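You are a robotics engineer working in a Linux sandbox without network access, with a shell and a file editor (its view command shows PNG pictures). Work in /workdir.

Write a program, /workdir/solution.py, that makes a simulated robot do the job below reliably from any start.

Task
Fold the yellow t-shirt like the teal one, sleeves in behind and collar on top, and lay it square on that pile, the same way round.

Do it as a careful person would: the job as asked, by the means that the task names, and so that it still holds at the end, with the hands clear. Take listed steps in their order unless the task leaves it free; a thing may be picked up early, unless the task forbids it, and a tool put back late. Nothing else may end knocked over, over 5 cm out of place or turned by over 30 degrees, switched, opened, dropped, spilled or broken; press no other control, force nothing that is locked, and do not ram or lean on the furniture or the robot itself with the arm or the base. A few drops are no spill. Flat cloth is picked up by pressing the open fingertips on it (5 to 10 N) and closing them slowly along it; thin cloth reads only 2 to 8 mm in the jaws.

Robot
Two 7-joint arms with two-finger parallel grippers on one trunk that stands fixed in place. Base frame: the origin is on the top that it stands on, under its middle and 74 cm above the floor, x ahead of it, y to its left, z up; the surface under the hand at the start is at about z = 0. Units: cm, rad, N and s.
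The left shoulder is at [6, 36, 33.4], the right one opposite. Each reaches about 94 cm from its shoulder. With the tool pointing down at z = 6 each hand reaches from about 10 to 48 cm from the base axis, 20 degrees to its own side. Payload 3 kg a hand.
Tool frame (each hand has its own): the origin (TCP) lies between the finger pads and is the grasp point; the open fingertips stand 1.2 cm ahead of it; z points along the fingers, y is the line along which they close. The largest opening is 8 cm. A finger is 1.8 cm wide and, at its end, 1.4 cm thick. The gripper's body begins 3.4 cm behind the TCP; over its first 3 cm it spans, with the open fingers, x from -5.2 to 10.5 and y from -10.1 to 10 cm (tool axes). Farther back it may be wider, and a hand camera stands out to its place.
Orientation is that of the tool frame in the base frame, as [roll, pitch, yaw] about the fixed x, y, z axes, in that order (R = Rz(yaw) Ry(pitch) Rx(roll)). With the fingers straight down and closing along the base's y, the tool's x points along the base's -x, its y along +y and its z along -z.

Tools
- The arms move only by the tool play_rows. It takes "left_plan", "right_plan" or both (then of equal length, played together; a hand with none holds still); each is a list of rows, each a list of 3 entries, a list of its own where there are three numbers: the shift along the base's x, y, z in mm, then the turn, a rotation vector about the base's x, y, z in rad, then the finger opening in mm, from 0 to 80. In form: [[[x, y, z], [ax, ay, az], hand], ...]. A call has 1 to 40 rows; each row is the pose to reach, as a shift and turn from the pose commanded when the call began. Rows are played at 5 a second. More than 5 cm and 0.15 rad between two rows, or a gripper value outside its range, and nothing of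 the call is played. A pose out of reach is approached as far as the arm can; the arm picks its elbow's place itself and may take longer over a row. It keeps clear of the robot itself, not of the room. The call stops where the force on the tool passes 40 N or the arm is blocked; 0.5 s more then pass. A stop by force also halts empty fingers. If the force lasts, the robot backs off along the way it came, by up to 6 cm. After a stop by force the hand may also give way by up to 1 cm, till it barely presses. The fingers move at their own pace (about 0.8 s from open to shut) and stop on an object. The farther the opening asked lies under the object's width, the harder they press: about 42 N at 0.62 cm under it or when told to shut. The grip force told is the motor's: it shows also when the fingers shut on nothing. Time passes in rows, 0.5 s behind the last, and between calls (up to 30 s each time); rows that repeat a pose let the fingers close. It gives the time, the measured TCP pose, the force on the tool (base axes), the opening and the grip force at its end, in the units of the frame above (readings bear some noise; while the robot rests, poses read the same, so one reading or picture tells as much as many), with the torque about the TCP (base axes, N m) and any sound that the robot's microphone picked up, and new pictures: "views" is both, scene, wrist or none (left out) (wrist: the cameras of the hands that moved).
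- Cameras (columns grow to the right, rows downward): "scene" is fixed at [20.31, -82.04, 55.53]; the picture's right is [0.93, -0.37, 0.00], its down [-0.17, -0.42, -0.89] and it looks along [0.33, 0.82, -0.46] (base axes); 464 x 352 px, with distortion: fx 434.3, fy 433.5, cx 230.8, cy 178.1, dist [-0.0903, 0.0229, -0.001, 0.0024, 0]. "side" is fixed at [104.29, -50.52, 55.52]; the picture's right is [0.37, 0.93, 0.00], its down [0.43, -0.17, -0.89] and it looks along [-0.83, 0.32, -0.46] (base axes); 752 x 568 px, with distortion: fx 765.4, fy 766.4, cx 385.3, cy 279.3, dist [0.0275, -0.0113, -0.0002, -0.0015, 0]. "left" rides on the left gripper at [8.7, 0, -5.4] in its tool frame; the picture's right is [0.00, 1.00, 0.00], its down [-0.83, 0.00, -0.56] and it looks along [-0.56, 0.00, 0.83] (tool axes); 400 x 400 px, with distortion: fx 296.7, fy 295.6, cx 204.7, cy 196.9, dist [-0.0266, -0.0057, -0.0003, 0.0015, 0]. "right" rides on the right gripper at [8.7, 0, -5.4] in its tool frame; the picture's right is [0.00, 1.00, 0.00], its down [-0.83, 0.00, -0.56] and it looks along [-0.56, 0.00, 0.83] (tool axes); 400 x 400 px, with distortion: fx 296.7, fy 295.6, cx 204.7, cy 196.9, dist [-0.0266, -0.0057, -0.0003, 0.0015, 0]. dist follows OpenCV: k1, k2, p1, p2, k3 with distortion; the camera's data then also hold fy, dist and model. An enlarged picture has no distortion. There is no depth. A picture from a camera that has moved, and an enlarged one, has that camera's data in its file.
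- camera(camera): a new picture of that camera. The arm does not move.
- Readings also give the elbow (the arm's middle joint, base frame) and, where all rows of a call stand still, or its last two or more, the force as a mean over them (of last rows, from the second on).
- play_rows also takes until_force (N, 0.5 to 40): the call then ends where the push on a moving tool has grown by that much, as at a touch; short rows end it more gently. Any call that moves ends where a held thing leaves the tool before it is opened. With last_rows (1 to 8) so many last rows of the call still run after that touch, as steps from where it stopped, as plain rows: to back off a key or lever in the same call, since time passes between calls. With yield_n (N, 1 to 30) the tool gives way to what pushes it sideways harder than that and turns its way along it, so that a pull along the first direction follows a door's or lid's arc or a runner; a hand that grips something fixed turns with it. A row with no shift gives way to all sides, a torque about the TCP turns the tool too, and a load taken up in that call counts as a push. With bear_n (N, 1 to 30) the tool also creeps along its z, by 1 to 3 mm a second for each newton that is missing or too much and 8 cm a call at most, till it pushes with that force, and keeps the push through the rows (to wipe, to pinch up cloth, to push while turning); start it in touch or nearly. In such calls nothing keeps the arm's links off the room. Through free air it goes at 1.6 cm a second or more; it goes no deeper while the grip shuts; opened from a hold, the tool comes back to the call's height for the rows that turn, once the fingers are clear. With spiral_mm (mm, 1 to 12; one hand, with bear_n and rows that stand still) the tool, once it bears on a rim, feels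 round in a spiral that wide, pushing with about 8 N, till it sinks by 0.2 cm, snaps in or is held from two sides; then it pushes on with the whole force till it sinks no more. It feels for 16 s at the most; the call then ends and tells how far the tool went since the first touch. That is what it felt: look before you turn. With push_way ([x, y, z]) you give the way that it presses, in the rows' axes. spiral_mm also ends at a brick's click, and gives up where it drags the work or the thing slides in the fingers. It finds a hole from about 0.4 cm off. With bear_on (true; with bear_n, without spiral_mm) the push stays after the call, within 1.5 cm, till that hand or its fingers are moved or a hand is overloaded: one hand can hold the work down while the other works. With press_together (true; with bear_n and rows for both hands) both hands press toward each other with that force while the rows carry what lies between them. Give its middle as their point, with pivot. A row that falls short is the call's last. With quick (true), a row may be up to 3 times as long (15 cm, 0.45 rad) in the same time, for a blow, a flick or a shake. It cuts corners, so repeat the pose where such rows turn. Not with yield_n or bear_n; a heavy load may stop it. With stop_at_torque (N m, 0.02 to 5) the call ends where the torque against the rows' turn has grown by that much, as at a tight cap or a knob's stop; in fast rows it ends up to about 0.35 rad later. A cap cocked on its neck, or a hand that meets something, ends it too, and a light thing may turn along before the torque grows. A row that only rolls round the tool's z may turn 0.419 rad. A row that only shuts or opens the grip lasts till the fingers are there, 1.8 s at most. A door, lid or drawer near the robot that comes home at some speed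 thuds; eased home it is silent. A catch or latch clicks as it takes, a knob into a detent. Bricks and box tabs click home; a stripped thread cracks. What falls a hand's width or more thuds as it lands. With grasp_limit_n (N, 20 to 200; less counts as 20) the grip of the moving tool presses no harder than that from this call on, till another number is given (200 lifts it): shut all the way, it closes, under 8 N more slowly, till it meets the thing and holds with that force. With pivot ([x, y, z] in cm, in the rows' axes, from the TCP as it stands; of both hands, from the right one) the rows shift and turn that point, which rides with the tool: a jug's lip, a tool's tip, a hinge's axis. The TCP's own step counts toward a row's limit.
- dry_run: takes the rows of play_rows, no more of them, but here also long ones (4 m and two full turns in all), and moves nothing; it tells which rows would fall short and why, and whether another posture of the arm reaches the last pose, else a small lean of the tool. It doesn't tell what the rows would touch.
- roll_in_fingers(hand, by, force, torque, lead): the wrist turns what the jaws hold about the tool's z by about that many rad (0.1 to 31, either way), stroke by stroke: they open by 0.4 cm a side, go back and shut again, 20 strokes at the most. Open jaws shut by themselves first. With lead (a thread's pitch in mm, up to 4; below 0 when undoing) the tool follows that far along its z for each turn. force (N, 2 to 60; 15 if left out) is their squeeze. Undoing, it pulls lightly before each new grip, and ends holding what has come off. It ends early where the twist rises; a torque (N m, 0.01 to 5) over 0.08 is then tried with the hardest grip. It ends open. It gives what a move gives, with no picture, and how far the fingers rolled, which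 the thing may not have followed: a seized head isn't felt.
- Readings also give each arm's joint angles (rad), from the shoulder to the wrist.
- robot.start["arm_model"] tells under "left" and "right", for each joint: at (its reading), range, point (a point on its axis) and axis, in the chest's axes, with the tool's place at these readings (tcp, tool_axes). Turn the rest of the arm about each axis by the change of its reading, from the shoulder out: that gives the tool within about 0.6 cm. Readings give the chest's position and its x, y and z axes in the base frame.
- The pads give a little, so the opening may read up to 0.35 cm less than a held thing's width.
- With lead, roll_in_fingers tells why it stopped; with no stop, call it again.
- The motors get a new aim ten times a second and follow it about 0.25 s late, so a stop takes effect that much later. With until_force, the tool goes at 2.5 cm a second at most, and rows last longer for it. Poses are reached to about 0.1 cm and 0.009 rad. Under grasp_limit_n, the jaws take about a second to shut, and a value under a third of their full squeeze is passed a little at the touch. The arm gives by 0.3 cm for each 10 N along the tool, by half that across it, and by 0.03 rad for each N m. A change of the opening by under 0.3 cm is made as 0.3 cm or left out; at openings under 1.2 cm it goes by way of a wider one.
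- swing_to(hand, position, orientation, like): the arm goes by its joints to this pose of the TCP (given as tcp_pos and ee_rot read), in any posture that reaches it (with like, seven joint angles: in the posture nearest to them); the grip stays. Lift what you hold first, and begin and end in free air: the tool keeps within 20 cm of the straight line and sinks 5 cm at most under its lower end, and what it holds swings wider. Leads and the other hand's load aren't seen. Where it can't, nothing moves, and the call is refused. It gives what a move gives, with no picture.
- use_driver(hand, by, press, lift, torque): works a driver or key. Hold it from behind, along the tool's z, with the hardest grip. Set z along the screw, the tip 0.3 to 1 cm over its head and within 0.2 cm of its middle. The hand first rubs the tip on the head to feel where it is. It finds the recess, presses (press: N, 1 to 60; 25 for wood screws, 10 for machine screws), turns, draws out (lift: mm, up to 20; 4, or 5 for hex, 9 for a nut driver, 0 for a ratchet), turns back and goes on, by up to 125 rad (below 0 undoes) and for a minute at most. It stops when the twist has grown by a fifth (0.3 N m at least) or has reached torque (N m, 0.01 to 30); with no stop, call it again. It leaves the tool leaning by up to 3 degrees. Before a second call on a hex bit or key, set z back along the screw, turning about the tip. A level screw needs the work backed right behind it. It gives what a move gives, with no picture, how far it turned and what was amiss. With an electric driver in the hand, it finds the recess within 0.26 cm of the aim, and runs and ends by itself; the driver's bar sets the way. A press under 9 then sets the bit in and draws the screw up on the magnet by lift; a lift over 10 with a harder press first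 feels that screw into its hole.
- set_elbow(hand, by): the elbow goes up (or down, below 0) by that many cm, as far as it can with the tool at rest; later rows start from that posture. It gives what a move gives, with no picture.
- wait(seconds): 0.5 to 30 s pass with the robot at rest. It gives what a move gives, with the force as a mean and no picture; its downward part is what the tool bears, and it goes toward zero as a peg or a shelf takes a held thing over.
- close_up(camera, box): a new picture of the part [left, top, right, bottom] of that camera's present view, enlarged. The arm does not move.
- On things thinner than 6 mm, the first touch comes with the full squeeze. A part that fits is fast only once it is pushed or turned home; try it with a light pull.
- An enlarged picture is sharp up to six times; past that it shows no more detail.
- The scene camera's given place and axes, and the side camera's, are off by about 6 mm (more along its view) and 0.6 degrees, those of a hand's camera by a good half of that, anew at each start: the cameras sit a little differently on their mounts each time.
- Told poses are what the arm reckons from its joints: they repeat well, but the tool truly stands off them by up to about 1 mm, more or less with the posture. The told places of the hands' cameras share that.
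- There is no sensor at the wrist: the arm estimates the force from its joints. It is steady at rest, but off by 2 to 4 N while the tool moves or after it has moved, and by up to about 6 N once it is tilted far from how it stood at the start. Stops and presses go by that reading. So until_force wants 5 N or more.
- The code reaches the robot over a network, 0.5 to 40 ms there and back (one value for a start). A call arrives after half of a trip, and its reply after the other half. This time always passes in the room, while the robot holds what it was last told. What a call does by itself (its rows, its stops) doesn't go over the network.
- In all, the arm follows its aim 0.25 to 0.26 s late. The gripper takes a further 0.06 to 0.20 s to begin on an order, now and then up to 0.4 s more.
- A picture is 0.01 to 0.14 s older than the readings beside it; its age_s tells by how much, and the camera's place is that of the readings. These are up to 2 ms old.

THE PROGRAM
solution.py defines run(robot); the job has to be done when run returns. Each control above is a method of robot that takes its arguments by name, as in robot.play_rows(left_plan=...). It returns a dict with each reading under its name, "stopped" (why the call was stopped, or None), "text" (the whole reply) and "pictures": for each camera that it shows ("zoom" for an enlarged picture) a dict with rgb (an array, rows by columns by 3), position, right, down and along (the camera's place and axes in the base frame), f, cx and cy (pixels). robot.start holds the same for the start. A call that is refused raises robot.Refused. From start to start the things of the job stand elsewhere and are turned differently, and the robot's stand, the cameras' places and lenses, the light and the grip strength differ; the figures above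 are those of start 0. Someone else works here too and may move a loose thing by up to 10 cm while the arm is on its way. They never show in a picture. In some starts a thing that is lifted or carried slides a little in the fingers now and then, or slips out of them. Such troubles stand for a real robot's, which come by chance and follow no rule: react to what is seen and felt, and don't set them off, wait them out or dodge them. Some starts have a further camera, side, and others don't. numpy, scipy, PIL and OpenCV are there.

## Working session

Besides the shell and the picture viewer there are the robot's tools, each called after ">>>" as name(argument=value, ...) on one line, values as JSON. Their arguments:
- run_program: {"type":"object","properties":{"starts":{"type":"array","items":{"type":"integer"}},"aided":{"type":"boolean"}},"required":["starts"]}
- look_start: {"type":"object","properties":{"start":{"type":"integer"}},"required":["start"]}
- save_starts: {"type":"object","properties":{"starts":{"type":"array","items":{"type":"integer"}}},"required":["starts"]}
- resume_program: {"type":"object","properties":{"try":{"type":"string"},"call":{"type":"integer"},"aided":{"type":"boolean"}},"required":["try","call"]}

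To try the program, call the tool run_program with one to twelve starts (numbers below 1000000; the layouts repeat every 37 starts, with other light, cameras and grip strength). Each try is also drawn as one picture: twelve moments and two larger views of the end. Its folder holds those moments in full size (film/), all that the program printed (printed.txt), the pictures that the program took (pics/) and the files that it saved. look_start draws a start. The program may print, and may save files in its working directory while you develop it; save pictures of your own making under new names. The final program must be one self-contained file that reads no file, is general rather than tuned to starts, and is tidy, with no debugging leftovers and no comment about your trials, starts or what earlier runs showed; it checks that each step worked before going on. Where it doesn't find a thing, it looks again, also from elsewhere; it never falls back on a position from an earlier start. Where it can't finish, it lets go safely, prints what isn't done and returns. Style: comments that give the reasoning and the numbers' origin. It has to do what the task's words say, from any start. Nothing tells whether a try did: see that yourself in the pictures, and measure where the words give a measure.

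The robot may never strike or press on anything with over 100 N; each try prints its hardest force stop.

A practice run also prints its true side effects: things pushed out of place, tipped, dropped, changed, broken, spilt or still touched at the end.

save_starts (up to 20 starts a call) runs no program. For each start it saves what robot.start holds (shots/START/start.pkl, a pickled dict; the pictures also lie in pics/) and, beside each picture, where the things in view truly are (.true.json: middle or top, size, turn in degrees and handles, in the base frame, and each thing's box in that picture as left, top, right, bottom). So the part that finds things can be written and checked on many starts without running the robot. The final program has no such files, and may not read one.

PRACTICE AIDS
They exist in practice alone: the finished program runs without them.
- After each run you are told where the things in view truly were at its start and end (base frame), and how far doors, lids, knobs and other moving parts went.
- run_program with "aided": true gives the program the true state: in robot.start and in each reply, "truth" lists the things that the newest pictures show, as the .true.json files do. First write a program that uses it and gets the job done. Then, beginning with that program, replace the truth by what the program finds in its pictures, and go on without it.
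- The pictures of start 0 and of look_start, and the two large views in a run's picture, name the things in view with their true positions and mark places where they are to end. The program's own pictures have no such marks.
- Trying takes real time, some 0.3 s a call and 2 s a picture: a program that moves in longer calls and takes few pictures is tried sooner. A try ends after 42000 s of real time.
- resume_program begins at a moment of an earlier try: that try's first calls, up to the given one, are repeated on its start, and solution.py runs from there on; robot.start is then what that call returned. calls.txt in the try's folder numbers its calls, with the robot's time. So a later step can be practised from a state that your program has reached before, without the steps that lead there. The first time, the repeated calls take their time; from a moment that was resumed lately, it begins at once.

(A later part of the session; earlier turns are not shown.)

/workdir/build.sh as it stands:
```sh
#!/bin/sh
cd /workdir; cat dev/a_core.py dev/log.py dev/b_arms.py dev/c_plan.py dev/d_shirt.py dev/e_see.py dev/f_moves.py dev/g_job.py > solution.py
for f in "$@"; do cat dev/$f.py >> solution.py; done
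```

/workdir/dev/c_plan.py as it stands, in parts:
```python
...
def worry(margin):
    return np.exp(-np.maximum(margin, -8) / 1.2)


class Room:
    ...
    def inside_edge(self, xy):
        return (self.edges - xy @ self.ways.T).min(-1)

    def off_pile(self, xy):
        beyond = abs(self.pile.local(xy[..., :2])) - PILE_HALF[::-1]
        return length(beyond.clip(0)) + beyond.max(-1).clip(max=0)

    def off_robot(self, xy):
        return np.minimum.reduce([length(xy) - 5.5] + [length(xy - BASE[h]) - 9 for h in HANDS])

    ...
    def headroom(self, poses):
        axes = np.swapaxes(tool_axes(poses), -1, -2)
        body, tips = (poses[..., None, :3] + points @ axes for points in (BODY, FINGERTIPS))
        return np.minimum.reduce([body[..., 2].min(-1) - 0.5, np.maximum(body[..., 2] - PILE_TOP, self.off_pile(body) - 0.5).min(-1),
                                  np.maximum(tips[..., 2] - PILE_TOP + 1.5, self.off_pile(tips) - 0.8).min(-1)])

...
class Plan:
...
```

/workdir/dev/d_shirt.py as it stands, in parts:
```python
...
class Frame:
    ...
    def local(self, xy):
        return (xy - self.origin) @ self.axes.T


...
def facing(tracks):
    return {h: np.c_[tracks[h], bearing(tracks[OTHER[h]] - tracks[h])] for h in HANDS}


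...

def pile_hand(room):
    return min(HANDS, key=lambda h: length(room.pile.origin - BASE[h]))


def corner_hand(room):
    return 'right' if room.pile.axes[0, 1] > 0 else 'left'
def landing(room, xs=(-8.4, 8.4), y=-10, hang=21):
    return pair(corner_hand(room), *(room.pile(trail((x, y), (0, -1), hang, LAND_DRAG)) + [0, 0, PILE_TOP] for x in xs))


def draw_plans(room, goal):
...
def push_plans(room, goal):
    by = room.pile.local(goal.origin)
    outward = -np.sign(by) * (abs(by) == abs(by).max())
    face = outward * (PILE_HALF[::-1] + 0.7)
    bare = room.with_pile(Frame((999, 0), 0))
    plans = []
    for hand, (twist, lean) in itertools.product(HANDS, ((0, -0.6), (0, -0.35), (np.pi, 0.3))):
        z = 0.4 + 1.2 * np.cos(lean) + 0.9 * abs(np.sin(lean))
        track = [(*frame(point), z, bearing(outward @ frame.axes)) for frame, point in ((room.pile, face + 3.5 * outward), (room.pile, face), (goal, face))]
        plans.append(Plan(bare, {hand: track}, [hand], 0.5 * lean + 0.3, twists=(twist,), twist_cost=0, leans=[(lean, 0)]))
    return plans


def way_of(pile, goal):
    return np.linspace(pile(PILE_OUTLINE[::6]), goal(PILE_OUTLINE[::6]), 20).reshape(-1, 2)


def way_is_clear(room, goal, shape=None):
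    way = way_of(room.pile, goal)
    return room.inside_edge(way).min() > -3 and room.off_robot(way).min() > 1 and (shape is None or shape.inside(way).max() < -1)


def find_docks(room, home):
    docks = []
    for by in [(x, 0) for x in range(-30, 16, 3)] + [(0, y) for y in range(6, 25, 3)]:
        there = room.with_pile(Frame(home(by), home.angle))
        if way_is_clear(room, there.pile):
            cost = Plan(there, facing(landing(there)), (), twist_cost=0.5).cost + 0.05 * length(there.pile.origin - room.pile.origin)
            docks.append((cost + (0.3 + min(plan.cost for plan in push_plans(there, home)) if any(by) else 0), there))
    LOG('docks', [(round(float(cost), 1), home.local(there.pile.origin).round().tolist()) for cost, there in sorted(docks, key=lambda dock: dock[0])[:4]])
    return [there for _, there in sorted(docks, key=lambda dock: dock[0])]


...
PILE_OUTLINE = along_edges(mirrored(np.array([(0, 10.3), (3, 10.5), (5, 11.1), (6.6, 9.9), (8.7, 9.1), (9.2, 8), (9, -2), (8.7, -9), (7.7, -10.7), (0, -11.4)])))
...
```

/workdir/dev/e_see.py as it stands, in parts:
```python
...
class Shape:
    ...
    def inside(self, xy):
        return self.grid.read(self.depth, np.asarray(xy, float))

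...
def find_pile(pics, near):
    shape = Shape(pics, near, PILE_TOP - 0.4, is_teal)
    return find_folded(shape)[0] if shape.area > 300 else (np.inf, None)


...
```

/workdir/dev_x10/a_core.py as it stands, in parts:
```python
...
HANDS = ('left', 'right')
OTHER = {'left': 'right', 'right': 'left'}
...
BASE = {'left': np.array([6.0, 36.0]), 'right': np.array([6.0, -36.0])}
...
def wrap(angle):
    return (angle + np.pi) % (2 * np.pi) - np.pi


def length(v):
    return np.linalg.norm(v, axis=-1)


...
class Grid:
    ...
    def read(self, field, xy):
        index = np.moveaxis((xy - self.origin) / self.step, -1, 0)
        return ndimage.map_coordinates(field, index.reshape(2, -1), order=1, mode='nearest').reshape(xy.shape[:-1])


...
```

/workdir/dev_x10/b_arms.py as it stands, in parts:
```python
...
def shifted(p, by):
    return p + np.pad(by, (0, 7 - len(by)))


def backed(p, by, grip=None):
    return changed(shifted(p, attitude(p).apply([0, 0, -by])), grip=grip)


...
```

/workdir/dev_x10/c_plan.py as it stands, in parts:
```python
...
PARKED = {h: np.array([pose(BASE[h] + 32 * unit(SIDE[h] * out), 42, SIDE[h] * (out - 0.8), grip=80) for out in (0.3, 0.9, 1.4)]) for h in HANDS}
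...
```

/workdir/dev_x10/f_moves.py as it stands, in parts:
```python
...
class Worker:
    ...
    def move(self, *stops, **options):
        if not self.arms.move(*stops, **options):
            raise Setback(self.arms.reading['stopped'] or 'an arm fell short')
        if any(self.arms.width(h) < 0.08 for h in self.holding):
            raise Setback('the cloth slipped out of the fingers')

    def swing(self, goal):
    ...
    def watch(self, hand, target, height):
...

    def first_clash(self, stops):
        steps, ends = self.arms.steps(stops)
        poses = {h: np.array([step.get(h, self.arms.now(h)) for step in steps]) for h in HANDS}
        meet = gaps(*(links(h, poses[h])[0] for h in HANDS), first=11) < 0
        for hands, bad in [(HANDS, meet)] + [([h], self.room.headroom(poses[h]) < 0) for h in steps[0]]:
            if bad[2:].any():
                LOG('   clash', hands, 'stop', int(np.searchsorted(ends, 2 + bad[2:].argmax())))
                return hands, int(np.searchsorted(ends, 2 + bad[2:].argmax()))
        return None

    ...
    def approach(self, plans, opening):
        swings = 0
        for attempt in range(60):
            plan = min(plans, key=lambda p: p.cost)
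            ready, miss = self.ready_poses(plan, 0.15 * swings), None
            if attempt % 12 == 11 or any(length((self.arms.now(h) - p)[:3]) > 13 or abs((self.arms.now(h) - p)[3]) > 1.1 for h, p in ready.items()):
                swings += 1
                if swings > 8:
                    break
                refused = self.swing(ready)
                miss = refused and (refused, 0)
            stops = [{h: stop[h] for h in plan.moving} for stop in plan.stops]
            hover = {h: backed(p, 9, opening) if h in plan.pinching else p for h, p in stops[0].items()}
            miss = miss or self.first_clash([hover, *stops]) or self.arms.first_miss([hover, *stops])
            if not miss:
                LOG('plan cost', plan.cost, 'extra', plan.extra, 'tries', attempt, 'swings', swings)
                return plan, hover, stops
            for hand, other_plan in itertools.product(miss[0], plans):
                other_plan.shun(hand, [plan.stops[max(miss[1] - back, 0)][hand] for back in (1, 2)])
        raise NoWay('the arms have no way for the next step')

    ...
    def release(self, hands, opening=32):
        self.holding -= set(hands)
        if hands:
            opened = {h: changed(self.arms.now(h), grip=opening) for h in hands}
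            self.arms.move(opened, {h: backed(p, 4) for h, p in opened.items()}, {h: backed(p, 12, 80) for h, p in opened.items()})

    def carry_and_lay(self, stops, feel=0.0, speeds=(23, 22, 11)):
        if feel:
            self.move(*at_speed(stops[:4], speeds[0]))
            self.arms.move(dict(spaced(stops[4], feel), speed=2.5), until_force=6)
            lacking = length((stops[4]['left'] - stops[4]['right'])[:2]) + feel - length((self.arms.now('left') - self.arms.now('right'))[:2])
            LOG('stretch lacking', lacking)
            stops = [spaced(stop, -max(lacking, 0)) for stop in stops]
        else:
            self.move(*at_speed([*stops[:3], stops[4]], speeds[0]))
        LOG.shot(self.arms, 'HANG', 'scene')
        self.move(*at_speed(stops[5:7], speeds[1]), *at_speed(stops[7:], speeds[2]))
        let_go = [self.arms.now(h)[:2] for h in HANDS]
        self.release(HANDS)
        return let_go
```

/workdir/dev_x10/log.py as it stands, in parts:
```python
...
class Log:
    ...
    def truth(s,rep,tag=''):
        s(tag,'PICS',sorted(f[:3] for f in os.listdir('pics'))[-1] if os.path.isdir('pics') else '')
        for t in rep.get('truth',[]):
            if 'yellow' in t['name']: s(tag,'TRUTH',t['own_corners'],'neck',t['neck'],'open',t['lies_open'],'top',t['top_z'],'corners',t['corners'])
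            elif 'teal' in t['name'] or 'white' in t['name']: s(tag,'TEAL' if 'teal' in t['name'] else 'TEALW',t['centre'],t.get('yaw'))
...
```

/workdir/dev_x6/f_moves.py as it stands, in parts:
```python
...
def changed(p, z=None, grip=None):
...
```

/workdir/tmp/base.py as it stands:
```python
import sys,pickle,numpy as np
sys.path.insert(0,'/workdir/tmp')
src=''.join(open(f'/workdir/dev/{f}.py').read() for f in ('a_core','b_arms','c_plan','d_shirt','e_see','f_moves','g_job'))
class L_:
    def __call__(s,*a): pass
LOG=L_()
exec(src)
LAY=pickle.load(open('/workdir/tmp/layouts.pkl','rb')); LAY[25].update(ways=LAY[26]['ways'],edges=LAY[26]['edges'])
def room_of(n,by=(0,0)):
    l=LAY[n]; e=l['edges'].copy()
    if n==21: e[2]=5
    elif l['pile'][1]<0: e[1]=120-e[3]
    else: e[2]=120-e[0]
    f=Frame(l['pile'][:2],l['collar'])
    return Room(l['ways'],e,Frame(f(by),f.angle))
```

```bash
cd /workdir && cat tmp/mock.py; cat tmp/t66.py; grep -E '^m[0-9]' runs/019_start9/log.txt | cut -c1-60,200-330 | head -70
```

```text
import sys,os,pickle,time,numpy as np,cv2
from scipy.spatial.transform import Rotation as R
sys.path.insert(0,'/workdir')
L=pickle.load(open('/workdir/tmp/layouts.pkl','rb')); L[25].update(ways=L[26]['ways'],edges=L[26]['edges'])
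class Refused(Exception): pass
class Mock:
    Refused=Refused; mock=True
    def __init__(s,n,sol):
        s.sol=sol; d=pickle.load(open(f'/workdir/shots/{n%37}/start.pkl','rb')); s.l=L[n%37]; s.t=0
        s.e=s.l['edges'].copy()
        if n%37==21: s.e[2]=5
        elif s.l['pile'][1]<0: s.e[1]=120-s.e[3]
        else: s.e[2]=120-s.e[0]
        s.p={h:np.array(d[h+'_tcp_pos']) for h in('left','right')}; s.r={h:R.from_euler('xyz',d[h+'_ee_rot']) for h in s.p}; s.w={h:8.0 for h in s.p}
        s.poly=np.array(s.l['heap']['corners'])[:,:2]; s.start=d
    def pic(s,h):
        M=s.r[h].as_matrix(); c=dict(position=s.p[h]+M@[8.7,0,-5.4],right=M@[0,1,0],down=M@[-.829,0,-.56],along=M@[-.56,0,.829],f=296.7,cx=200,cy=200)
        v,u=np.indices((400,400)); d=c['along']+((u-c['cx'])/c['f'])[...,None]*c['right']+((v-c['cy'])/c['f'])[...,None]*c['down']
        P=(c['position']+d*(-c['position'][2]/np.minimum(d[...,2:],-1e-3)))[...,:2]
        im=np.zeros((400,400,3),np.uint8); im[:]=(120,100,80); im[(P@s.l['ways'].T<s.e).all(-1)]=(90,120,95)
        def fill(poly,z,col):
            Q=(c['position']+d*((z-c['position'][2])/np.minimum(d[...,2:],-1e-3)))[...,:2]
            m=np.zeros((1600,1600),np.uint8); cv2.fillPoly(m,[np.int32(np.round((np.array(poly)+80)*10))],1)
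            q=((Q+80)*10).astype(np.float32); im[cv2.remap(m,q[...,0],q[...,1],cv2.INTER_NEAREST)>0]=col
        fill(s.sol.Frame(s.l['pile'],s.l['collar'])(s.sol.PILE_OUTLINE),4,(40,120,125)); fill(s.poly,0.3,(190,160,50))
        return dict(c,rgb=im)
    def reply(s,cams=()):
        o=dict(time_s=s.t,stopped=None,text='',pictures={h:s.pic(h) for h in cams})
        for h in s.p: o.update({h+'_tcp_pos':s.p[h].round(2).tolist(),h+'_ee_rot':s.r[h].as_euler('xyz').tolist(),h+'_width':s.w[h],h+'_force':[0,0,0],h+'_elbow':[0,0,0]})
        return o
    def dry_run(s,**k):
        assert all(len(v)<=40 for v in k.values()); return dict(text='every row is in reach')
    def camera(s,camera): return s.reply([camera])
    def wait(s,seconds): s.t+=seconds; return s.reply()
    def swing_to(s,hand,position,orientation,like): s.p[hand]=np.array(position); s.r[hand]=R.from_euler('xyz',orientation); s.t+=2; return s.reply()
    def play_rows(s,views=None,**k):
        hs=[h for h in s.p if h+'_plan' in k]
        for h in hs:
            rows=k[h+'_plan']; assert 1<=len(rows)<=40
            last=(np.zeros(3),R.identity())
            for a,b,g in rows:
                a=np.array(a)/10; b=R.from_rotvec(b); assert 0<=g<=80
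                assert np.linalg.norm(a-last[0])<=5 and (b*last[1].inv()).magnitude()<=0.15,('row',a-last[0],(b*last[1].inv()).magnitude())
                last=(a,b)
            s.p[h]=s.p[h]+a; s.r[h]=b*s.r[h]; s.w[h]=max(g/10,0.4)
            if 'bear_n' in k: s.p[h][2]-=0.3
        s.t+=len(rows)*0.2+0.5+(2.5 if 'bear_n' in k else 0)
        return s.reply(hs if views in('wrist','both') else ())
def go(n):
    d=f'/workdir/tmp/mock/x_start{n}'; os.makedirs(d,exist_ok=True); os.chdir(d)
    if os.path.exists('log.txt'): os.remove('log.txt')
    sys.modules.pop('solution',None); import solution
    m=Mock(n,solution); t=time.time(); solution.run(m); print(n,'sim',round(m.t),'cpu',round(time.time()-t,1))
if __name__=='__main__':
    for n in sys.argv[1:]: go(int(n))
exec(open('/workdir/tmp/base.py').read())
import cv2
ims=[]
for n in map(int,sys.argv[1:]):
    r=room_of(n); S=4; im=np.full((130*S,100*S,3),255,np.uint8)
    P=lambda xy:np.int32(np.c_[(np.atleast_2d(xy)[:,0]+20)*S,(65-np.atleast_2d(xy)[:,1])*S])
    g=patch(np.arange(-20,80,.25),np.arange(-64.75,65,.25)); p=P(g); m=r.inside_edge(g)>0; im[p[m,1],p[m,0]]=(190,230,190)
    cv2.fillPoly(im,[P(r.pile(PILE_OUTLINE))],(150,150,0)); cv2.fillPoly(im,[P(np.array(LAY[n]['heap']['corners'])[:,:2])],(0,200,230))
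    for c,rad in ((BASE['left'],9),(BASE['right'],9),((0,0),5)): cv2.circle(im,tuple(map(int,P(c)[0])),rad*S,(90,90,90),-1)
    for h in HANDS:
        for rad in (22,80): cv2.circle(im,tuple(map(int,P(BASE[h])[0])),rad*S,(0,0,255),1)
    cv2.putText(im,str(n),(5,20),0,0.7,(0,0,0),2); ims.append(im)
cv2.imwrite('/workdir/tmp/a.png',np.hstack(ims))
m1 t=2.4 real=7 rows=swing l:[38.0, 24.0, 63.1, -0.0, -0.5, 
m2 t=5.2 real=14 rows=swing r:[38.1, -24.0, 63.1, 0.0, -0.5,
m3 t=18.3 real=73 rows=swing l:[36.6, 45.5, 42.0, -0.5, -0.0
m4 t=22.8 real=85 rows=swing r:[54.0, -29.7, 18.5, 2.6, 0.0,
m5 t=24.2 real=90 rows=2 r:[54.0, -29.8, 10.5, 2.6, 0.0, 0.0
m6 t=25.8 real=124 rows=5 r:[54.0, -29.7, 1.8, 2.6, -0.0, -0
m7 t=27.9 real=255 rows=4 r:[54.0, -29.8, 1.4, 2.6, 0.0, 0.0
m8 t=34.1 real=867 rows=28 r:[49.4, -32.3, 21.8, 2.1, -0.0, 
m9 t=37.0 real=1017 rows=swing l:[38.1, -5.3, 30.6, 0.0, -0.
m10 t=40.0 real=1270 rows=swing l:[38.8, -4.7, 18.5, -1.2, 0
m11 t=41.5 real=1392 rows=2 l:[38.7, -4.6, 10.5, -1.2, -0.0,0.2,-0.2,2.6,-0.0,0.7,-1.8]  
m12 t=43.0 real=1517 rows=5 l:[38.8, -4.9, 1.7, -1.2, -0.0, 
m13 t=49.1 real=1985 rows=4 l:[38.7, -4.7, 1.7, -1.2, -0.0, 
m14 t=53.0 real=2244 rows=15 l:[45.1, 22.9, 36.8, -0.7, -0.05,0.1,1.4,-0.0,1.0,-1.9]  
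m15 t=56.1 real=2403 rows=13 l:[40.5, 26.7, 37.0, -0.7, 0.0,6,0.1,1.3,-0.0,1.0,-2.0] {'until_force': 6} 
m16 t=59.6 real=2716 rows=15 l:[12.0, -9.5, 2.6, -0.7, -0.2,-0.0,2.7,0.1,0.1,-2.6]  
m17 t=61.4 real=2813 rows=4 l:[14.7, -11.8, 14.1, -0.7, -0.20.0,-0.1,2.7,0.0,0.5,-2.5]  
m18 t=63.8 real=2820 rows=swing l:[35.6, 11.3, 50.0, -1.4, -
m19 t=66.6 real=2826 rows=swing r:[36.0, -27.3, 48.8, 1.4, -
m20 t=81.1 real=2876 rows=swing l:[36.1, 7.9, 18.5, -0.7, -0
m21 t=83.4 real=2881 rows=swing r:[58.8, -11.1, 18.5, 2.4, 0
m22 t=84.8 real=2886 rows=2 l:[36.2, 7.9, 10.5, -0.7, 0.0, -0.0,2.1,-0.0,0.6,-2.0]  
m23 t=86.4 real=2903 rows=5 l:[36.2, 7.9, 1.6, -0.7, -0.0, 0.0,2.0,-0.0,0.4,-2.0]  
m24 t=92.5 real=3376 rows=4 l:[36.2, 7.9, 1.5, -0.7, 0.0, -00,2.1,-0.0,0.4,-2.0] {'bear_n': 7, 'push_way': [0, 0, -1]} 
m25 t=96.6 real=3675 rows=18 l:[67.1, -5.3, 46.8, -1.9, 0.3,-0.2,-0.1,1.9,-0.0,1.4,-1.2]  
m26 t=100.7 real=3940 rows=18 l:[17.7, 12.4, 2.6, -1.9, -0.1.2,0.6,2.9,-0.3,0.6,0.5]  
m27 t=104.9 real=4032 rows=3 l:[18.8, 10.3, 10.3, -1.9, -0.1.7,-0.0,0.8,2.8,0.0,0.9,0.3]  
m28 t=105.6 real=4035 rows=1 l:[19.1, 9.2, 14.0, -1.9, -0.1,q[0.7,-0.0,0.8,2.8,0.0,0.9,0.3]  
m29 t=109.2 real=4044 rows=swing l:[31.2, 13.6, 49.9, -1.5, 
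m30 t=111.7 real=4051 rows=swing r:[31.2, -24.7, 49.0, 1.5, 
m31 t=116.1 real=4066 rows=swing l:[19.8, 7.0, 17.7, -0.3, -
m32 t=118.5 real=4073 rows=swing r:[52.0, -7.5, 18.4, 2.8, -
m33 t=119.9 real=4081 rows=2 l:[17.6, 7.9, 10.1, -0.3, -0.3,,0.0,2.2,-0.0,0.5,-2.1]  
m34 t=121.5 real=4111 rows=5 l:[15.1, 8.8, 1.8, -0.3, -0.3, 0,2.2,-0.1,0.4,-2.1]  
m35 t=127.6 real=4489 rows=4 l:[15.1, 8.7, 1.7, -0.4, -0.3, 0,2.2,-0.1,0.4,-2.1] {'bear_n': 7, 'push_way': [0, 0, -1]} 
m36 t=132.9 real=4623 rows=20 l:[66.5, -14.9, 39.9, -2.3, 0.0.0,-0.6,-0.2,2.5,-0.1,1.3,-1.0]  
m37 t=137.9 real=4774 rows=15 l:[34.4, 11.9, 3.9, -2.3, -0.0e25 q[-0.2,-0.7,1.9,2.9,1.0,1.0,-0.2]  
m38 t=139.4 real=4824 rows=1 l:[33.1, 13.1, 2.7, -2.3, 0.0, ,-0.4,2.2,2.9,0.6,0.7,0.1]  
m39 t=142.1 real=4860 rows=4 l:[33.0, 13.0, 14.7, -2.3, 0.0,5,0.3,1.9,2.8,-0.3,1.1,0.8]  
m40 t=144.3 real=4866 rows=swing l:[29.6, 10.8, 50.0, -1.6, 
m41 t=147.9 real=4875 rows=swing r:[29.5, -27.6, 48.8, 1.6, 
m42 t=150.7 real=4885 rows=swing l:[51.6, -1.6, 18.4, -2.0, 
m43 t=152.9 real=4890 rows=swing r:[42.9, -32.1, 18.5, 1.2, 
m44 t=154.3 real=4896 rows=2 l:[51.6, -1.6, 10.4, -2.0, -0.0-0.1,-0.0,2.9,-0.0,0.3,-1.0]  
m45 t=155.8 real=4912 rows=5 l:[51.6, -1.6, 1.6, -2.0, -0.0,3,0.0,2.9,0.0,-0.0,-1.1]  
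m46 t=157.8 real=4961 rows=4 l:[51.6, -1.7, 1.5, -2.0, -0.0,3,0.0,2.9,0.0,-0.0,-1.1] {'bear_n': 7, 'push_way': [0, 0, -1]} 
m47 t=161.9 real=5084 rows=18 l:[42.9, 5.7, 2.7, -2.6, -0.0,0.2,0.4,2.9,-0.2,0.4,0.8]  
m48 t=168.5 real=5274 rows=4 l:[42.8, 5.7, 14.6, -2.6, -0.0,,-0.3,0.5,2.9,0.2,0.8,0.5]  
m49 t=170.6 real=5279 rows=swing l:[27.4, 13.9, 49.8, -1.6, 
m50 t=173.5 real=5288 rows=swing r:[27.4, -24.5, 49.0, 1.7, 
m51 t=175.9 real=5296 rows=swing l:[34.6, 13.5, 18.4, -0.7, 
m52 t=178.5 real=5302 rows=swing r:[51.3, -4.3, 18.5, 2.4, 0
m53 t=179.8 real=5311 rows=3 l:[34.6, 13.5, 10.5, -0.7, 0.0,.4,0.0,2.2,-0.0,0.6,-1.7]  
m54 t=181.4 real=5333 rows=5 l:[34.6, 13.4, 1.8, -0.7, 0.0, 2.1,-0.0,0.4,-1.6]  
m55 t=183.1 real=5387 rows=4 l:[34.6, 13.5, 1.6, -0.7, -0.0,.6,0.0,2.1,-0.0,0.4,-1.6] {'bear_n': 7, 'push_way': [0, 0, -1]} 
m56 t=187.9 real=5560 rows=18 l:[11.1, -13.5, 4.0, -0.7, -0.0.2,0.0,2.9,-0.0,0.7,-1.8]  
m57 t=194.3 real=5781 rows=3 l:[11.4, -15.5, 10.3, -0.7, -0. q[0.6,-0.0,0.0,2.8,-0.0,0.9,-1.9]  
m58 t=195.1 real=5783 rows=1 l:[11.4, -15.5, 10.3, -0.7, -0. q[0.6,-0.1,0.0,2.8,-0.0,1.0,-1.9]  
m59 t=195.8 real=5786 rows=1 l:[11.4, -15.5, 10.3, -0.7, -0.0 q[0.6,-0.1,0.0,2.7,-0.0,1.0,-1.9]  
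m60 t=196.5 real=5789 rows=1 l:[11.4, -15.5, 10.3, -0.7, -0. q[0.6,-0.1,0.0,2.7,-0.0,1.0,-1.9]  
m61 t=199.3 real=5798 rows=swing l:[24.1, 9.4, 50.1, -1.7, 0
m62 t=201.7 real=5805 rows=swing r:[23.6, -29.1, 48.8, 1.8, 
m63 t=204.6 real=5816 rows=swing l:[36.6, 45.5, 41.9, -0.5, 
m64 t=206.7 real=5823 rows=swing r:[33.8, -47.5, 36.6, 1.2, 
m65 t=210.2 real=5836 rows=swing l:[23.6, 1.7, 18.4, -0.8, 0
m66 t=212.4 real=5843 rows=swing r:[36.1, -17.2, 18.5, 2.4, 
m67 t=213.4 real=5849 rows=2 l:[21.6, -1.7, 10.6, -0.8, -0.00,0.1,2.9,0.0,0.3,-1.7]  
m68 t=214.9 real=5891 rows=5 l:[21.7, -1.8, 2.2, -0.8, -0.0,,0.0,2.8,-0.1,0.0,-1.6]  
m69 t=216.6 real=5977 rows=4 l:[21.7, -1.7, 2.0, -0.8, 0.0, .3,0.0,2.8,-0.1,0.0,-1.6] {'bear_n': 7, 'push_way': [0, 0, -1]} 
m70 t=220.9 real=6145 rows=15 l:[43.0, -28.0, 24.6, -0.8, 0.,-0.0,-0.3,2.4,-0.0,0.8,-2.4]  
```

```bash
cd /workdir && python tmp/t66.py 2 5 6 10 13 0 11 && python -c "
import cv2; im=cv2.imread('tmp/a.png'); cv2.imwrite('tmp/a.png',cv2.resize(im,None,fx=0.6,fy=0.6,interpolation=cv2.INTER_AREA))"
```

```text
(no output)
```

View /workdir/tmp/a.png

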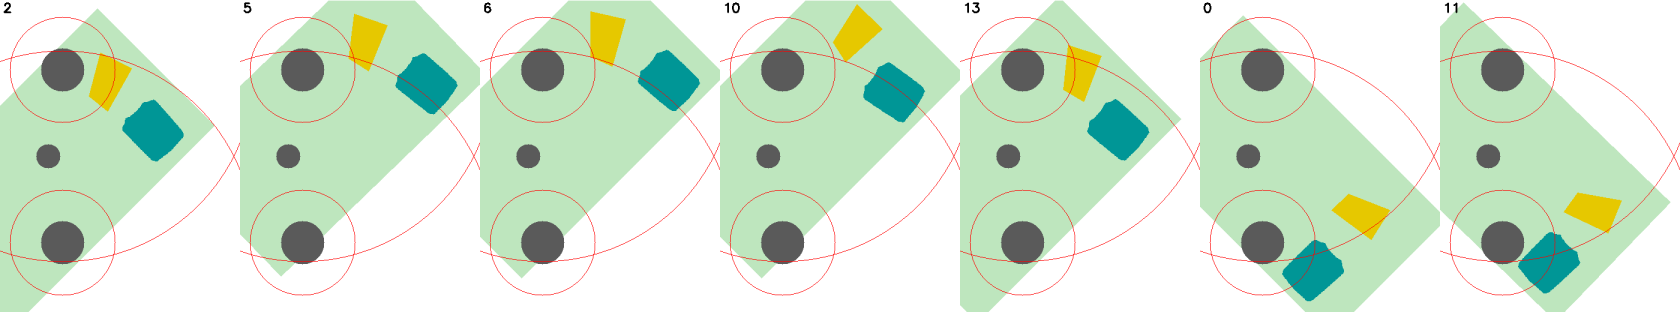

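```bash
cd /workdir && cat tmp/endview.py | head -30; python tmp/endview.py 'LOOK (strip|packet|landed)' 4 runs/019_start9 runs/019_start11; grep -E 'packet size|strip collar|half-laid|LANDED' runs/019_start{9,11,30}/log.txt | cut -c1-420
```

```text
import sys,glob,re,numpy as np,cv2
sys.path.insert(0,'/workdir/tmp'); sys.path.insert(0,'/workdir/dev')
from watch import *
pat=sys.argv[1]; ims=[]
for d in sys.argv[3:]:
    for tag,num,tr in entries(d,pat):
        for a in load(d,num)[:1]:
            z=5.5 if 'landed' in tag else 2
            g=Grid((35,-5),70,0.5); m=largest(g.sample(a,is_yellow(a['rgb']),z)>0.5); p=g.xy[m]; c=(p.max(0)+p.min(0))/2
            im=view(a,c,float(os.environ.get('HALF',19)),int(os.environ.get('PX',380)),z); cv2.putText(im,d.split('_start')[1]+' '+num+' '+tag.split()[-1],(4,14),0,0.5,(255,255,255)); ims.append(im)
cols=int(sys.argv[2]); ims+=[np.zeros_like(ims[0])]*(-len(ims)%cols)
cv2.imwrite('/workdir/tmp/a.png',np.vstack([np.hstack(ims[i:i+cols]) for i in range(0,len(ims),cols)])[:,:,::-1])
runs/019_start9/log.txt:half-laid flaw 0.37 worst 0.74 near [9.2, 9.1, 9.1, 9.2, 9.2, 9.2, 9.1, 9.0, 8.9, 9.0, 9.1, 9.0] bottom [-43.7, -43.7, -43.6, -43.7, -43.5, -43.6, -43.6] far [16.5, 16.6, 16.5, 16.6, 16.6, 16.8, 16.8]
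runs/019_start9/log.txt:strip collar 0.14 [-0.68, 0.01] -0.01 edges [[9.1, 9.1, 9.0, 9.0, 9.1, 9.3, 9.2, 9.0, 8.9, 8.9, 9.2, 9.0], [9.2, 9.2, 9.1, 9.2, 9.2, 9.1, 9.1, 9.1, 9.0, 9.2, 9.1, 8.9]] bottom [-43.13, -43.17]
runs/019_start9/log.txt:packet size [19.28, 21.37] right [9.7, 9.4, 9.4, 9.4, 9.5, 9.3, 9.2] left [-9.6, -9.4, -9.5, -9.3, -9.4, -9.4, -9.5] fold [-10.7, -10.6, -10.4, -10.5, -10.3, -10.2, -9.9] top [10.2, 10.1, 9.4, 9.7, 10.5, 10.5, 9.7]
runs/019_start9/log.txt:packet size [20.64, 21.27] right [9.2, 9.4, 10.0, 10.1, 10.1, 10.0, 9.7] left [-10.1, -9.3, -9.5, -9.6, -10.1, -10.5, -9.8] fold [-10.4, -10.5, -10.7, -10.5, -10.4, -10.4, -10.3] top [9.1, 9.9, 9.7, 9.3, 9.4, 10.7, 10.0]
runs/019_start9/log.txt:LANDED off [0.78, 8.56] turn -2.83
runs/019_start9/log.txt:packet size [20.58, 22.75] right [10.2, 9.4, 9.3, 9.7, 10.2, 10.0, 9.9] left [-9.5, -9.2, -9.7, -10.3, -10.2, -9.9, -9.5] fold [-11.2, -10.3, -9.8, -9.3, -8.9, -10.4, -10.4] top [8.7, 9.1, 8.5, 8.4, 8.5, 10.0, 11.1]
runs/019_start9/log.txt:LANDED off [0.31, -1.43] turn -11.87
runs/019_start11/log.txt:half-laid flaw 0.38 worst 0.75 near [9.1, 9.0, 9.0, 9.0, 9.0, 8.9, 8.9, 8.7, 8.5, 8.5, 8.6, 8.4] bottom [-43.7, -43.8, -43.7, -43.9, -43.7, -43.7, -43.6] far [16.7, 16.8, 16.7, 16.7, 16.8, 16.8, 16.8]
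runs/019_start11/log.txt:strip collar 0.13 [-0.27, -0.14] -0.02 edges [[9.0, 9.1, 9.1, 9.0, 9.0, 8.9, 8.9, 8.8, 8.7, 8.7, 8.8, 8.6], [9.2, 9.1, 9.2, 9.0, 9.0, 8.7, 8.7, 8.6, 8.8, 8.8, 8.7, 8.7]] bottom [-43.56, -43.33]
runs/019_start11/log.txt:packet size [18.6, 21.38] right [9.4, 9.2, 9.2, 9.2, 9.1, 9.1, 9.2] left [-9.2, -9.1, -9.2, -9.3, -9.2, -9.1, -9.2] fold [-10.7, -10.7, -10.6, -10.5, -10.5, -10.4, -10.3] top [10.2, 10.1, 9.7, 9.6, 9.5, 10.5, 10.6]
runs/019_start11/log.txt:packet size [21.82, 21.07] right [9.1, 9.3, 9.7, 10.4, 10.9, 10.9, 10.5] left [-9.3, -9.1, -9.7, -10.3, -10.7, -10.9, -10.9] fold [-9.3, -9.6, -10.0, -10.3, -10.4, -10.5, -10.3] top [9.1, 9.8, 10.6, 9.7, 9.6, 10.2, 10.6]
runs/019_start11/log.txt:LANDED off [-0.5, 12.31] turn -1.63
runs/019_start11/log.txt:packet size [21.17, 20.75] right [8.5, 8.5, 9.4, 10.1, 9.7, 9.4, 10.1] left [-8.8, -9.2, -9.1, -9.5, -9.6, -10.3, -11.0] fold [-9.0, -9.5, -10.0, -10.4, -10.2, -9.8, -9.6] top [9.8, 9.5, 10.4, 9.3, 9.3, 10.4, 7.6]
runs/019_start11/log.txt:LANDED off [0.66, 1.5] turn -4.95
runs/019_start11/log.txt:packet size [21.23, 20.51] right [8.6, 8.3, 9.4, 10.1, 9.7, 9.2, 10.1] left [-8.7, -9.3, -9.3, -9.6, -9.6, -10.2, -10.9] fold [-9.8, -10.0, -10.1, -10.1, -10.2, -10.0, -9.8] top [8.6, 8.7, 9.2, 8.8, 9.2, 10.1, 9.2]
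runs/019_start11/log.txt:LANDED off [0.83, 0.83] turn -5.38
runs/019_start30/log.txt:half-laid flaw 0.4 worst 0.79 near [9.1, 9.3, 9.4, 9.6, 9.7, 9.7, 9.6, 9.4, 9.3, 9.4, 9.1, 9.2] bottom [-43.2, -42.9, -42.8, -42.8, -42.7, -42.8, -42.7] far [16.2, 16.2, 16.3, 16.3, 16.4, 16.3, 16.3]
runs/019_start30/log.txt:strip collar 0.25 [-0.69, 0.78] -0.01 edges [[8.2, 8.3, 8.5, 8.6, 8.7, 8.7, 8.5, 8.5, 8.3, 8.3, 8.2, 8.5], [8.0, 8.2, 8.5, 8.7, 8.7, 8.7, 8.6, 8.6, 8.6, 8.5, 8.4, 8.0]] bottom [-43.05, -43.13]
runs/019_start30/log.txt:packet size [17.96, 20.03] right [9.1, 8.9, 8.8, 8.8, 8.7, 8.7, 8.6] left [-8.9, -9.0, -8.9, -8.8, -8.7, -8.7, -8.4] fold [-10.0, -10.1, -10.0, -9.6, -9.6, -9.4, -9.1] top [9.0, 10.1, 9.8, 8.8, 9.5, 8.6, 7.9]
runs/019_start30/log.txt:packet size [20.08, 21.11] right [9.2, 9.2, 8.7, 9.3, 9.8, 9.7, 9.4] left [-9.3, -9.0, -9.0, -9.0, -10.2, -9.4, -9.0] fold [-9.5, -10.1, -10.5, -10.5, -10.2, -9.9, -9.4] top [7.8, 9.4, 9.7, 9.3, 9.5, 10.2, 10.1]
runs/019_start30/log.txt:LANDED off [-0.01, 13.58] turn -2.19
runs/019_start30/log.txt:packet size [20.78, 23.75] right [8.6, 9.0, 9.3, 9.5, 10.0, 10.2, 10.4] left [-8.5, -9.1, -9.5, -10.2, -10.3, -10.2, -9.9] fold [-10.9, -11.3, -11.5, -11.9, -11.8, -11.1, -11.0] top [8.9, 10.0, 11.2, 10.8, 10.7, 11.0, 11.9]
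runs/019_start30/log.txt:LANDED off [-1.31, 2.29] turn 6.44
runs/019_start30/log.txt:packet size [21.14, 21.44] right [8.7, 9.4, 9.1, 9.7, 10.1, 10.2, 10.2] left [-8.9, -9.1, -9.2, -9.8, -10.1, -10.2, -9.9] fold [-10.2, -10.5, -10.7, -10.4, -10.3, -10.2, -9.9] top [8.7, 9.5, 10.5, 9.9, 9.7, 10.3, 10.2]
runs/019_start30/log.txt:LANDED off [-1.37, -0.39] turn 2.81
```

View /workdir/tmp/a.png

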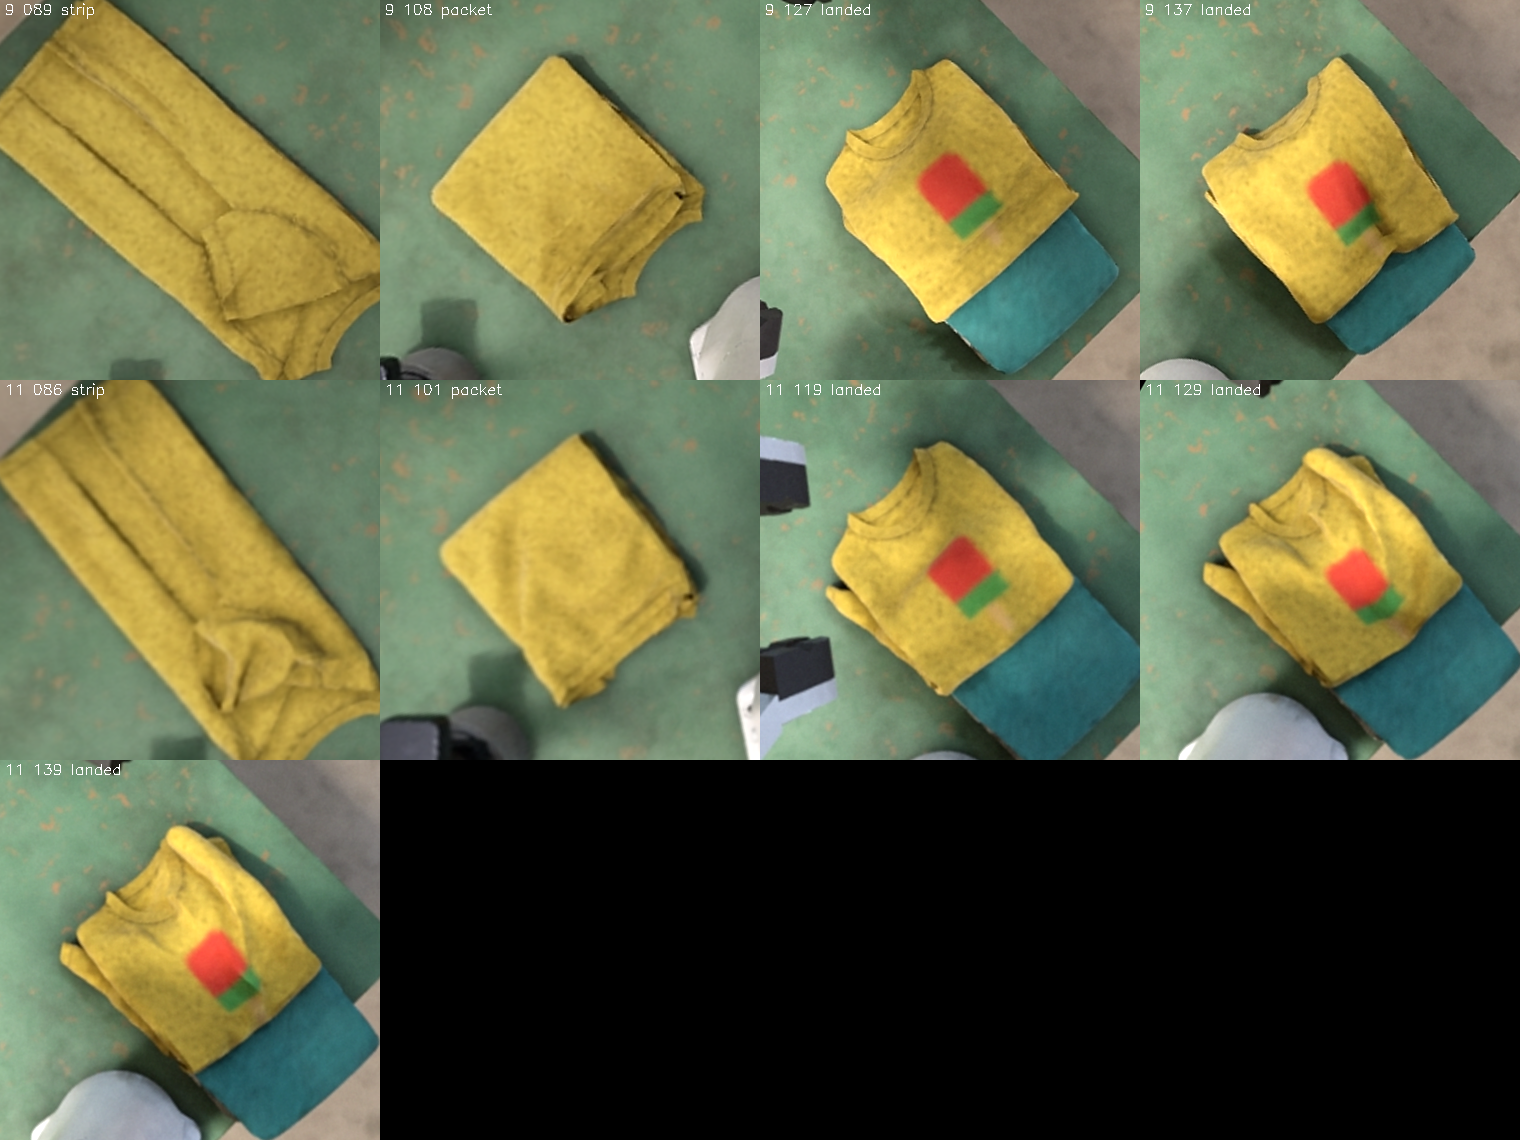

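```bash
cd /workdir && python - <<'EOF'
import re
p='dev/f_moves.py'; s=open(p).read()
s=s.replace("    def first_clash(self, stops):","    def first_clash(self, room, stops):").replace("[([h], self.room.headroom(poses[h]) < 0)","[([h], room.headroom(poses[h]) < 0)")
s=s.replace("self.first_clash([hover, *stops])","self.first_clash(plan.room, [hover, *stops])")
s=s.replace("""        let_go = [self.arms.now(h)[:2] for h in HANDS]
        self.release(HANDS)
        return let_go
""","""        self.release(HANDS)

    def see_pile(self, pics, near):
        flaw, pile = find_pile(pics, near.origin)
        LOG('   pile', flaw, pile and (near.local(pile.origin).round(1).tolist(), round(np.degrees(wrap(pile.angle - near.angle)), 1)))
        if flaw < 0.45:
            self.room.pile = Frame(pile.origin, near.angle + wrap(4 * (pile.angle - near.angle)) / 4)
        return flaw < 0.45

    def watch_pile(self, target):
        hand = min(HANDS, key=lambda h: length(target - BASE[h]))
        self.swing({OTHER[hand]: PARKED[OTHER[hand]][0]})
        return self.watch(hand, target, 46)

    def draw_pile(self, goal):
        for _ in range(3):
            if length(self.room.pile.origin - goal.origin) < 2.5:
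                return
            plan, hover, stops = self.approach(draw_plans(self.room, goal), 80)
            hand, = hover
            start, _, end = (changed(stop[hand], grip=80) for stop in stops)
            self.move(hover, {hand: backed(start, 1.2)})
            self.arms.move({hand: shifted(start, [0, 0, -1.5]), 'speed': 2}, until_force=7)
            z = self.arms.now(hand)[2] - PRESS
            LOG('DRAW', hand, self.room.pile.local(goal.origin), 'lean', length(start[4:6]), 'touch', z + PRESS - start[2], 'press', PRESS)
            self.arms.move({hand: changed(start, z)}, {hand: changed(end, z), 'speed': DRAW_SPEED})
            self.room.pile = Frame(self.room.pile.origin + (self.arms.now(hand) - start)[:2], self.room.pile.angle)
            self.move({hand: backed(self.arms.now(hand), 10)})
            self.see_pile(self.watch_pile(self.room.pile.origin), self.room.pile)
            LOG.truth(LOG.last, 'DRAWN')

    def push_pile(self, goal):
        plan, hover, stops = self.approach(push_plans(self.room, goal), 80)
        hand, = hover
        beside, touch, end = (changed(stop[hand], grip=80) for stop in stops)
        LOG('PUSH', hand, self.room.pile.local(goal.origin), 'lean', length(touch[4:6]), 'yaw', wrap(touch[3] - goal.angle))
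        self.move(hover, {hand: backed(beside, 2.5)}, {hand: beside, 'speed': 6}, {hand: touch, 'speed': 5})
        self.arms.move({hand: end, 'speed': 7})
        now = self.arms.now(hand)
        self.room.pile = Frame(goal.origin + (now - end)[:2], goal.angle)
        clear = shifted(now, 0.7 * (beside - touch)[:2])
        self.move({hand: clear}, {hand: backed(clear, 12)})
""")
open(p,'w').write(s)

p='dev/d_shirt.py'; s=open(p).read()
s=s.replace("""def pile_hand(room):
    return min(HANDS, key=lambda h: length(room.pile.origin - BASE[h]))


""","")
s=s.replace("((0, -0.6), (0, -0.35), (np.pi, 0.3))","((0, -0.6), (0, -0.45), (np.pi, 0.5))")
s=s.replace("""def find_docks(room, home):
    docks = []""","""def find_docks(room, home, packet=None):
    docks = []""")
s=s.replace("        if way_is_clear(room, there.pile):\n            cost = Plan(there, facing(landing(there)), (), twist_cost=0.5).cost + 0.05 * length(there.pile.origin - room.pile.origin)\n",
"""        if way_is_clear(room, there.pile):
            cost = Plan(there, facing(landing(there)), (), twist_cost=0.5).cost + 0.05 * length(there.pile.origin - room.pile.origin)
            if packet:
                cost += 3 * worry(-packet.inside(way_of(room.pile, there.pile)).max()) + worry(there.off_pile(packet.outline).min() - 4)
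""")
s=s.replace("""def way_is_clear(room, goal, shape=None):
    way = way_of(room.pile, goal)
    return room.inside_edge(way).min() > -3 and room.off_robot(way).min() > 1 and (shape is None or shape.inside(way).max() < -1)
""","""def way_is_clear(room, goal):
    way = way_of(room.pile, goal)
    return room.inside_edge(way).min() > min(-3, room.inside_edge(room.pile(PILE_OUTLINE)).min() - 1) and room.off_robot(way).min() > 1
""")
open(p,'w').write(s)
EOF
cat > tmp/t69.py <<'EOF'
exec(open('/workdir/tmp/base.py').read())
for n in range(37):
    r=room_of(n); o=r.pile(PILE_OUTLINE)
    print(n,r.pile.origin.round(),round(np.degrees(r.pile.angle)),'edge',round(r.inside_edge(o).min(),1),'robot',round(r.off_robot(o).min(),1),end=' | ')
EOF
python tmp/t69.py
```

```text
0 [ 27. -48.] 43 edge 3.3 robot 5.3 | 1 [50. 17.] 143 edge 5.0 robot 27.0 | 2 [44. 11.] 133 edge 5.4 robot 24.5 | 3 [ 34. -52.] 42 edge 5.8 robot 12.9 | 4 [ 26. -46.] 46 edge 5.1 robot 3.9 | 5 [58. 30.] 140 edge 4.3 robot 30.6 | 6 [58. 32.] 138 edge 3.6 robot 31.3 | 7 [ 29. -46.] 49 edge 5.4 robot 6.3 | 8 [47. 14.] 141 edge 4.3 robot 25.4 | 9 [ 32. -51.] 44 edge 5.5 robot 11.3 | 10 [52. 27.] 145 edge 4.0 robot 26.1 | 11 [ 26. -44.] 44 edge 4.6 robot 1.9 | 12 [ 28. -55.] 45 edge 4.9 robot 11.3 | 13 [46. 11.] 139 edge 4.1 robot 26.4 | 14 [ 29. -48.] 48 edge 4.2 robot 7.5 | 15 [ 31. -57.] 53 edge 4.8 robot 14.9 | 16 [48. 17.] 136 edge 6.0 robot 25.7 | 17 [ 26. -44.] 48 edge 4.3 robot 2.5 | 18 [ 26. -44.] 47 edge 4.7 robot 2.1 | 19 [ 27. -46.] 45 edge 2.8 robot 4.5 | 20 [ 26. -46.] 45 edge 4.7 robot 3.0 | 21 [48. 27.] 184 edge 5.2 robot 22.4 | 22 [ 27. -46.] 47 edge 4.3 robot 4.1 | 23 [49. 18.] 142 edge 6.1 robot 26.1 | 24 [ 27. -48.] 49 edge 3.0 robot 5.4 | 25 [ 35. -52.] 50 edge 3.3 robot 14.6 | 26 [ 34. -54.]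 45 edge 1.5 robot 14.2 | 27 [ 28. -49.] 47 edge 2.8 robot 7.2 | 28 [ 29. -49.] 52 edge 2.4 robot 8.4 | 29 [ 29. -47.] 53 edge 5.7 robot 6.7 | 30 [ 24. -51.] 43 edge 2.7 robot 5.5 | 31 [ 24. -49.] 51 edge 4.0 robot 4.2 | 32 [ 28. -47.] 41 edge 5.1 robot 5.3 | 33 [ 29. -47.] 51 edge 4.8 robot 7.1 | 34 [44. 18.] 139 edge 4.2 robot 21.3 | 35 [ 23. -51.] 47 edge 1.8 robot 4.5 | 36 [ 26. -45.] 48 edge 5.6 robot 3.2 | 
```

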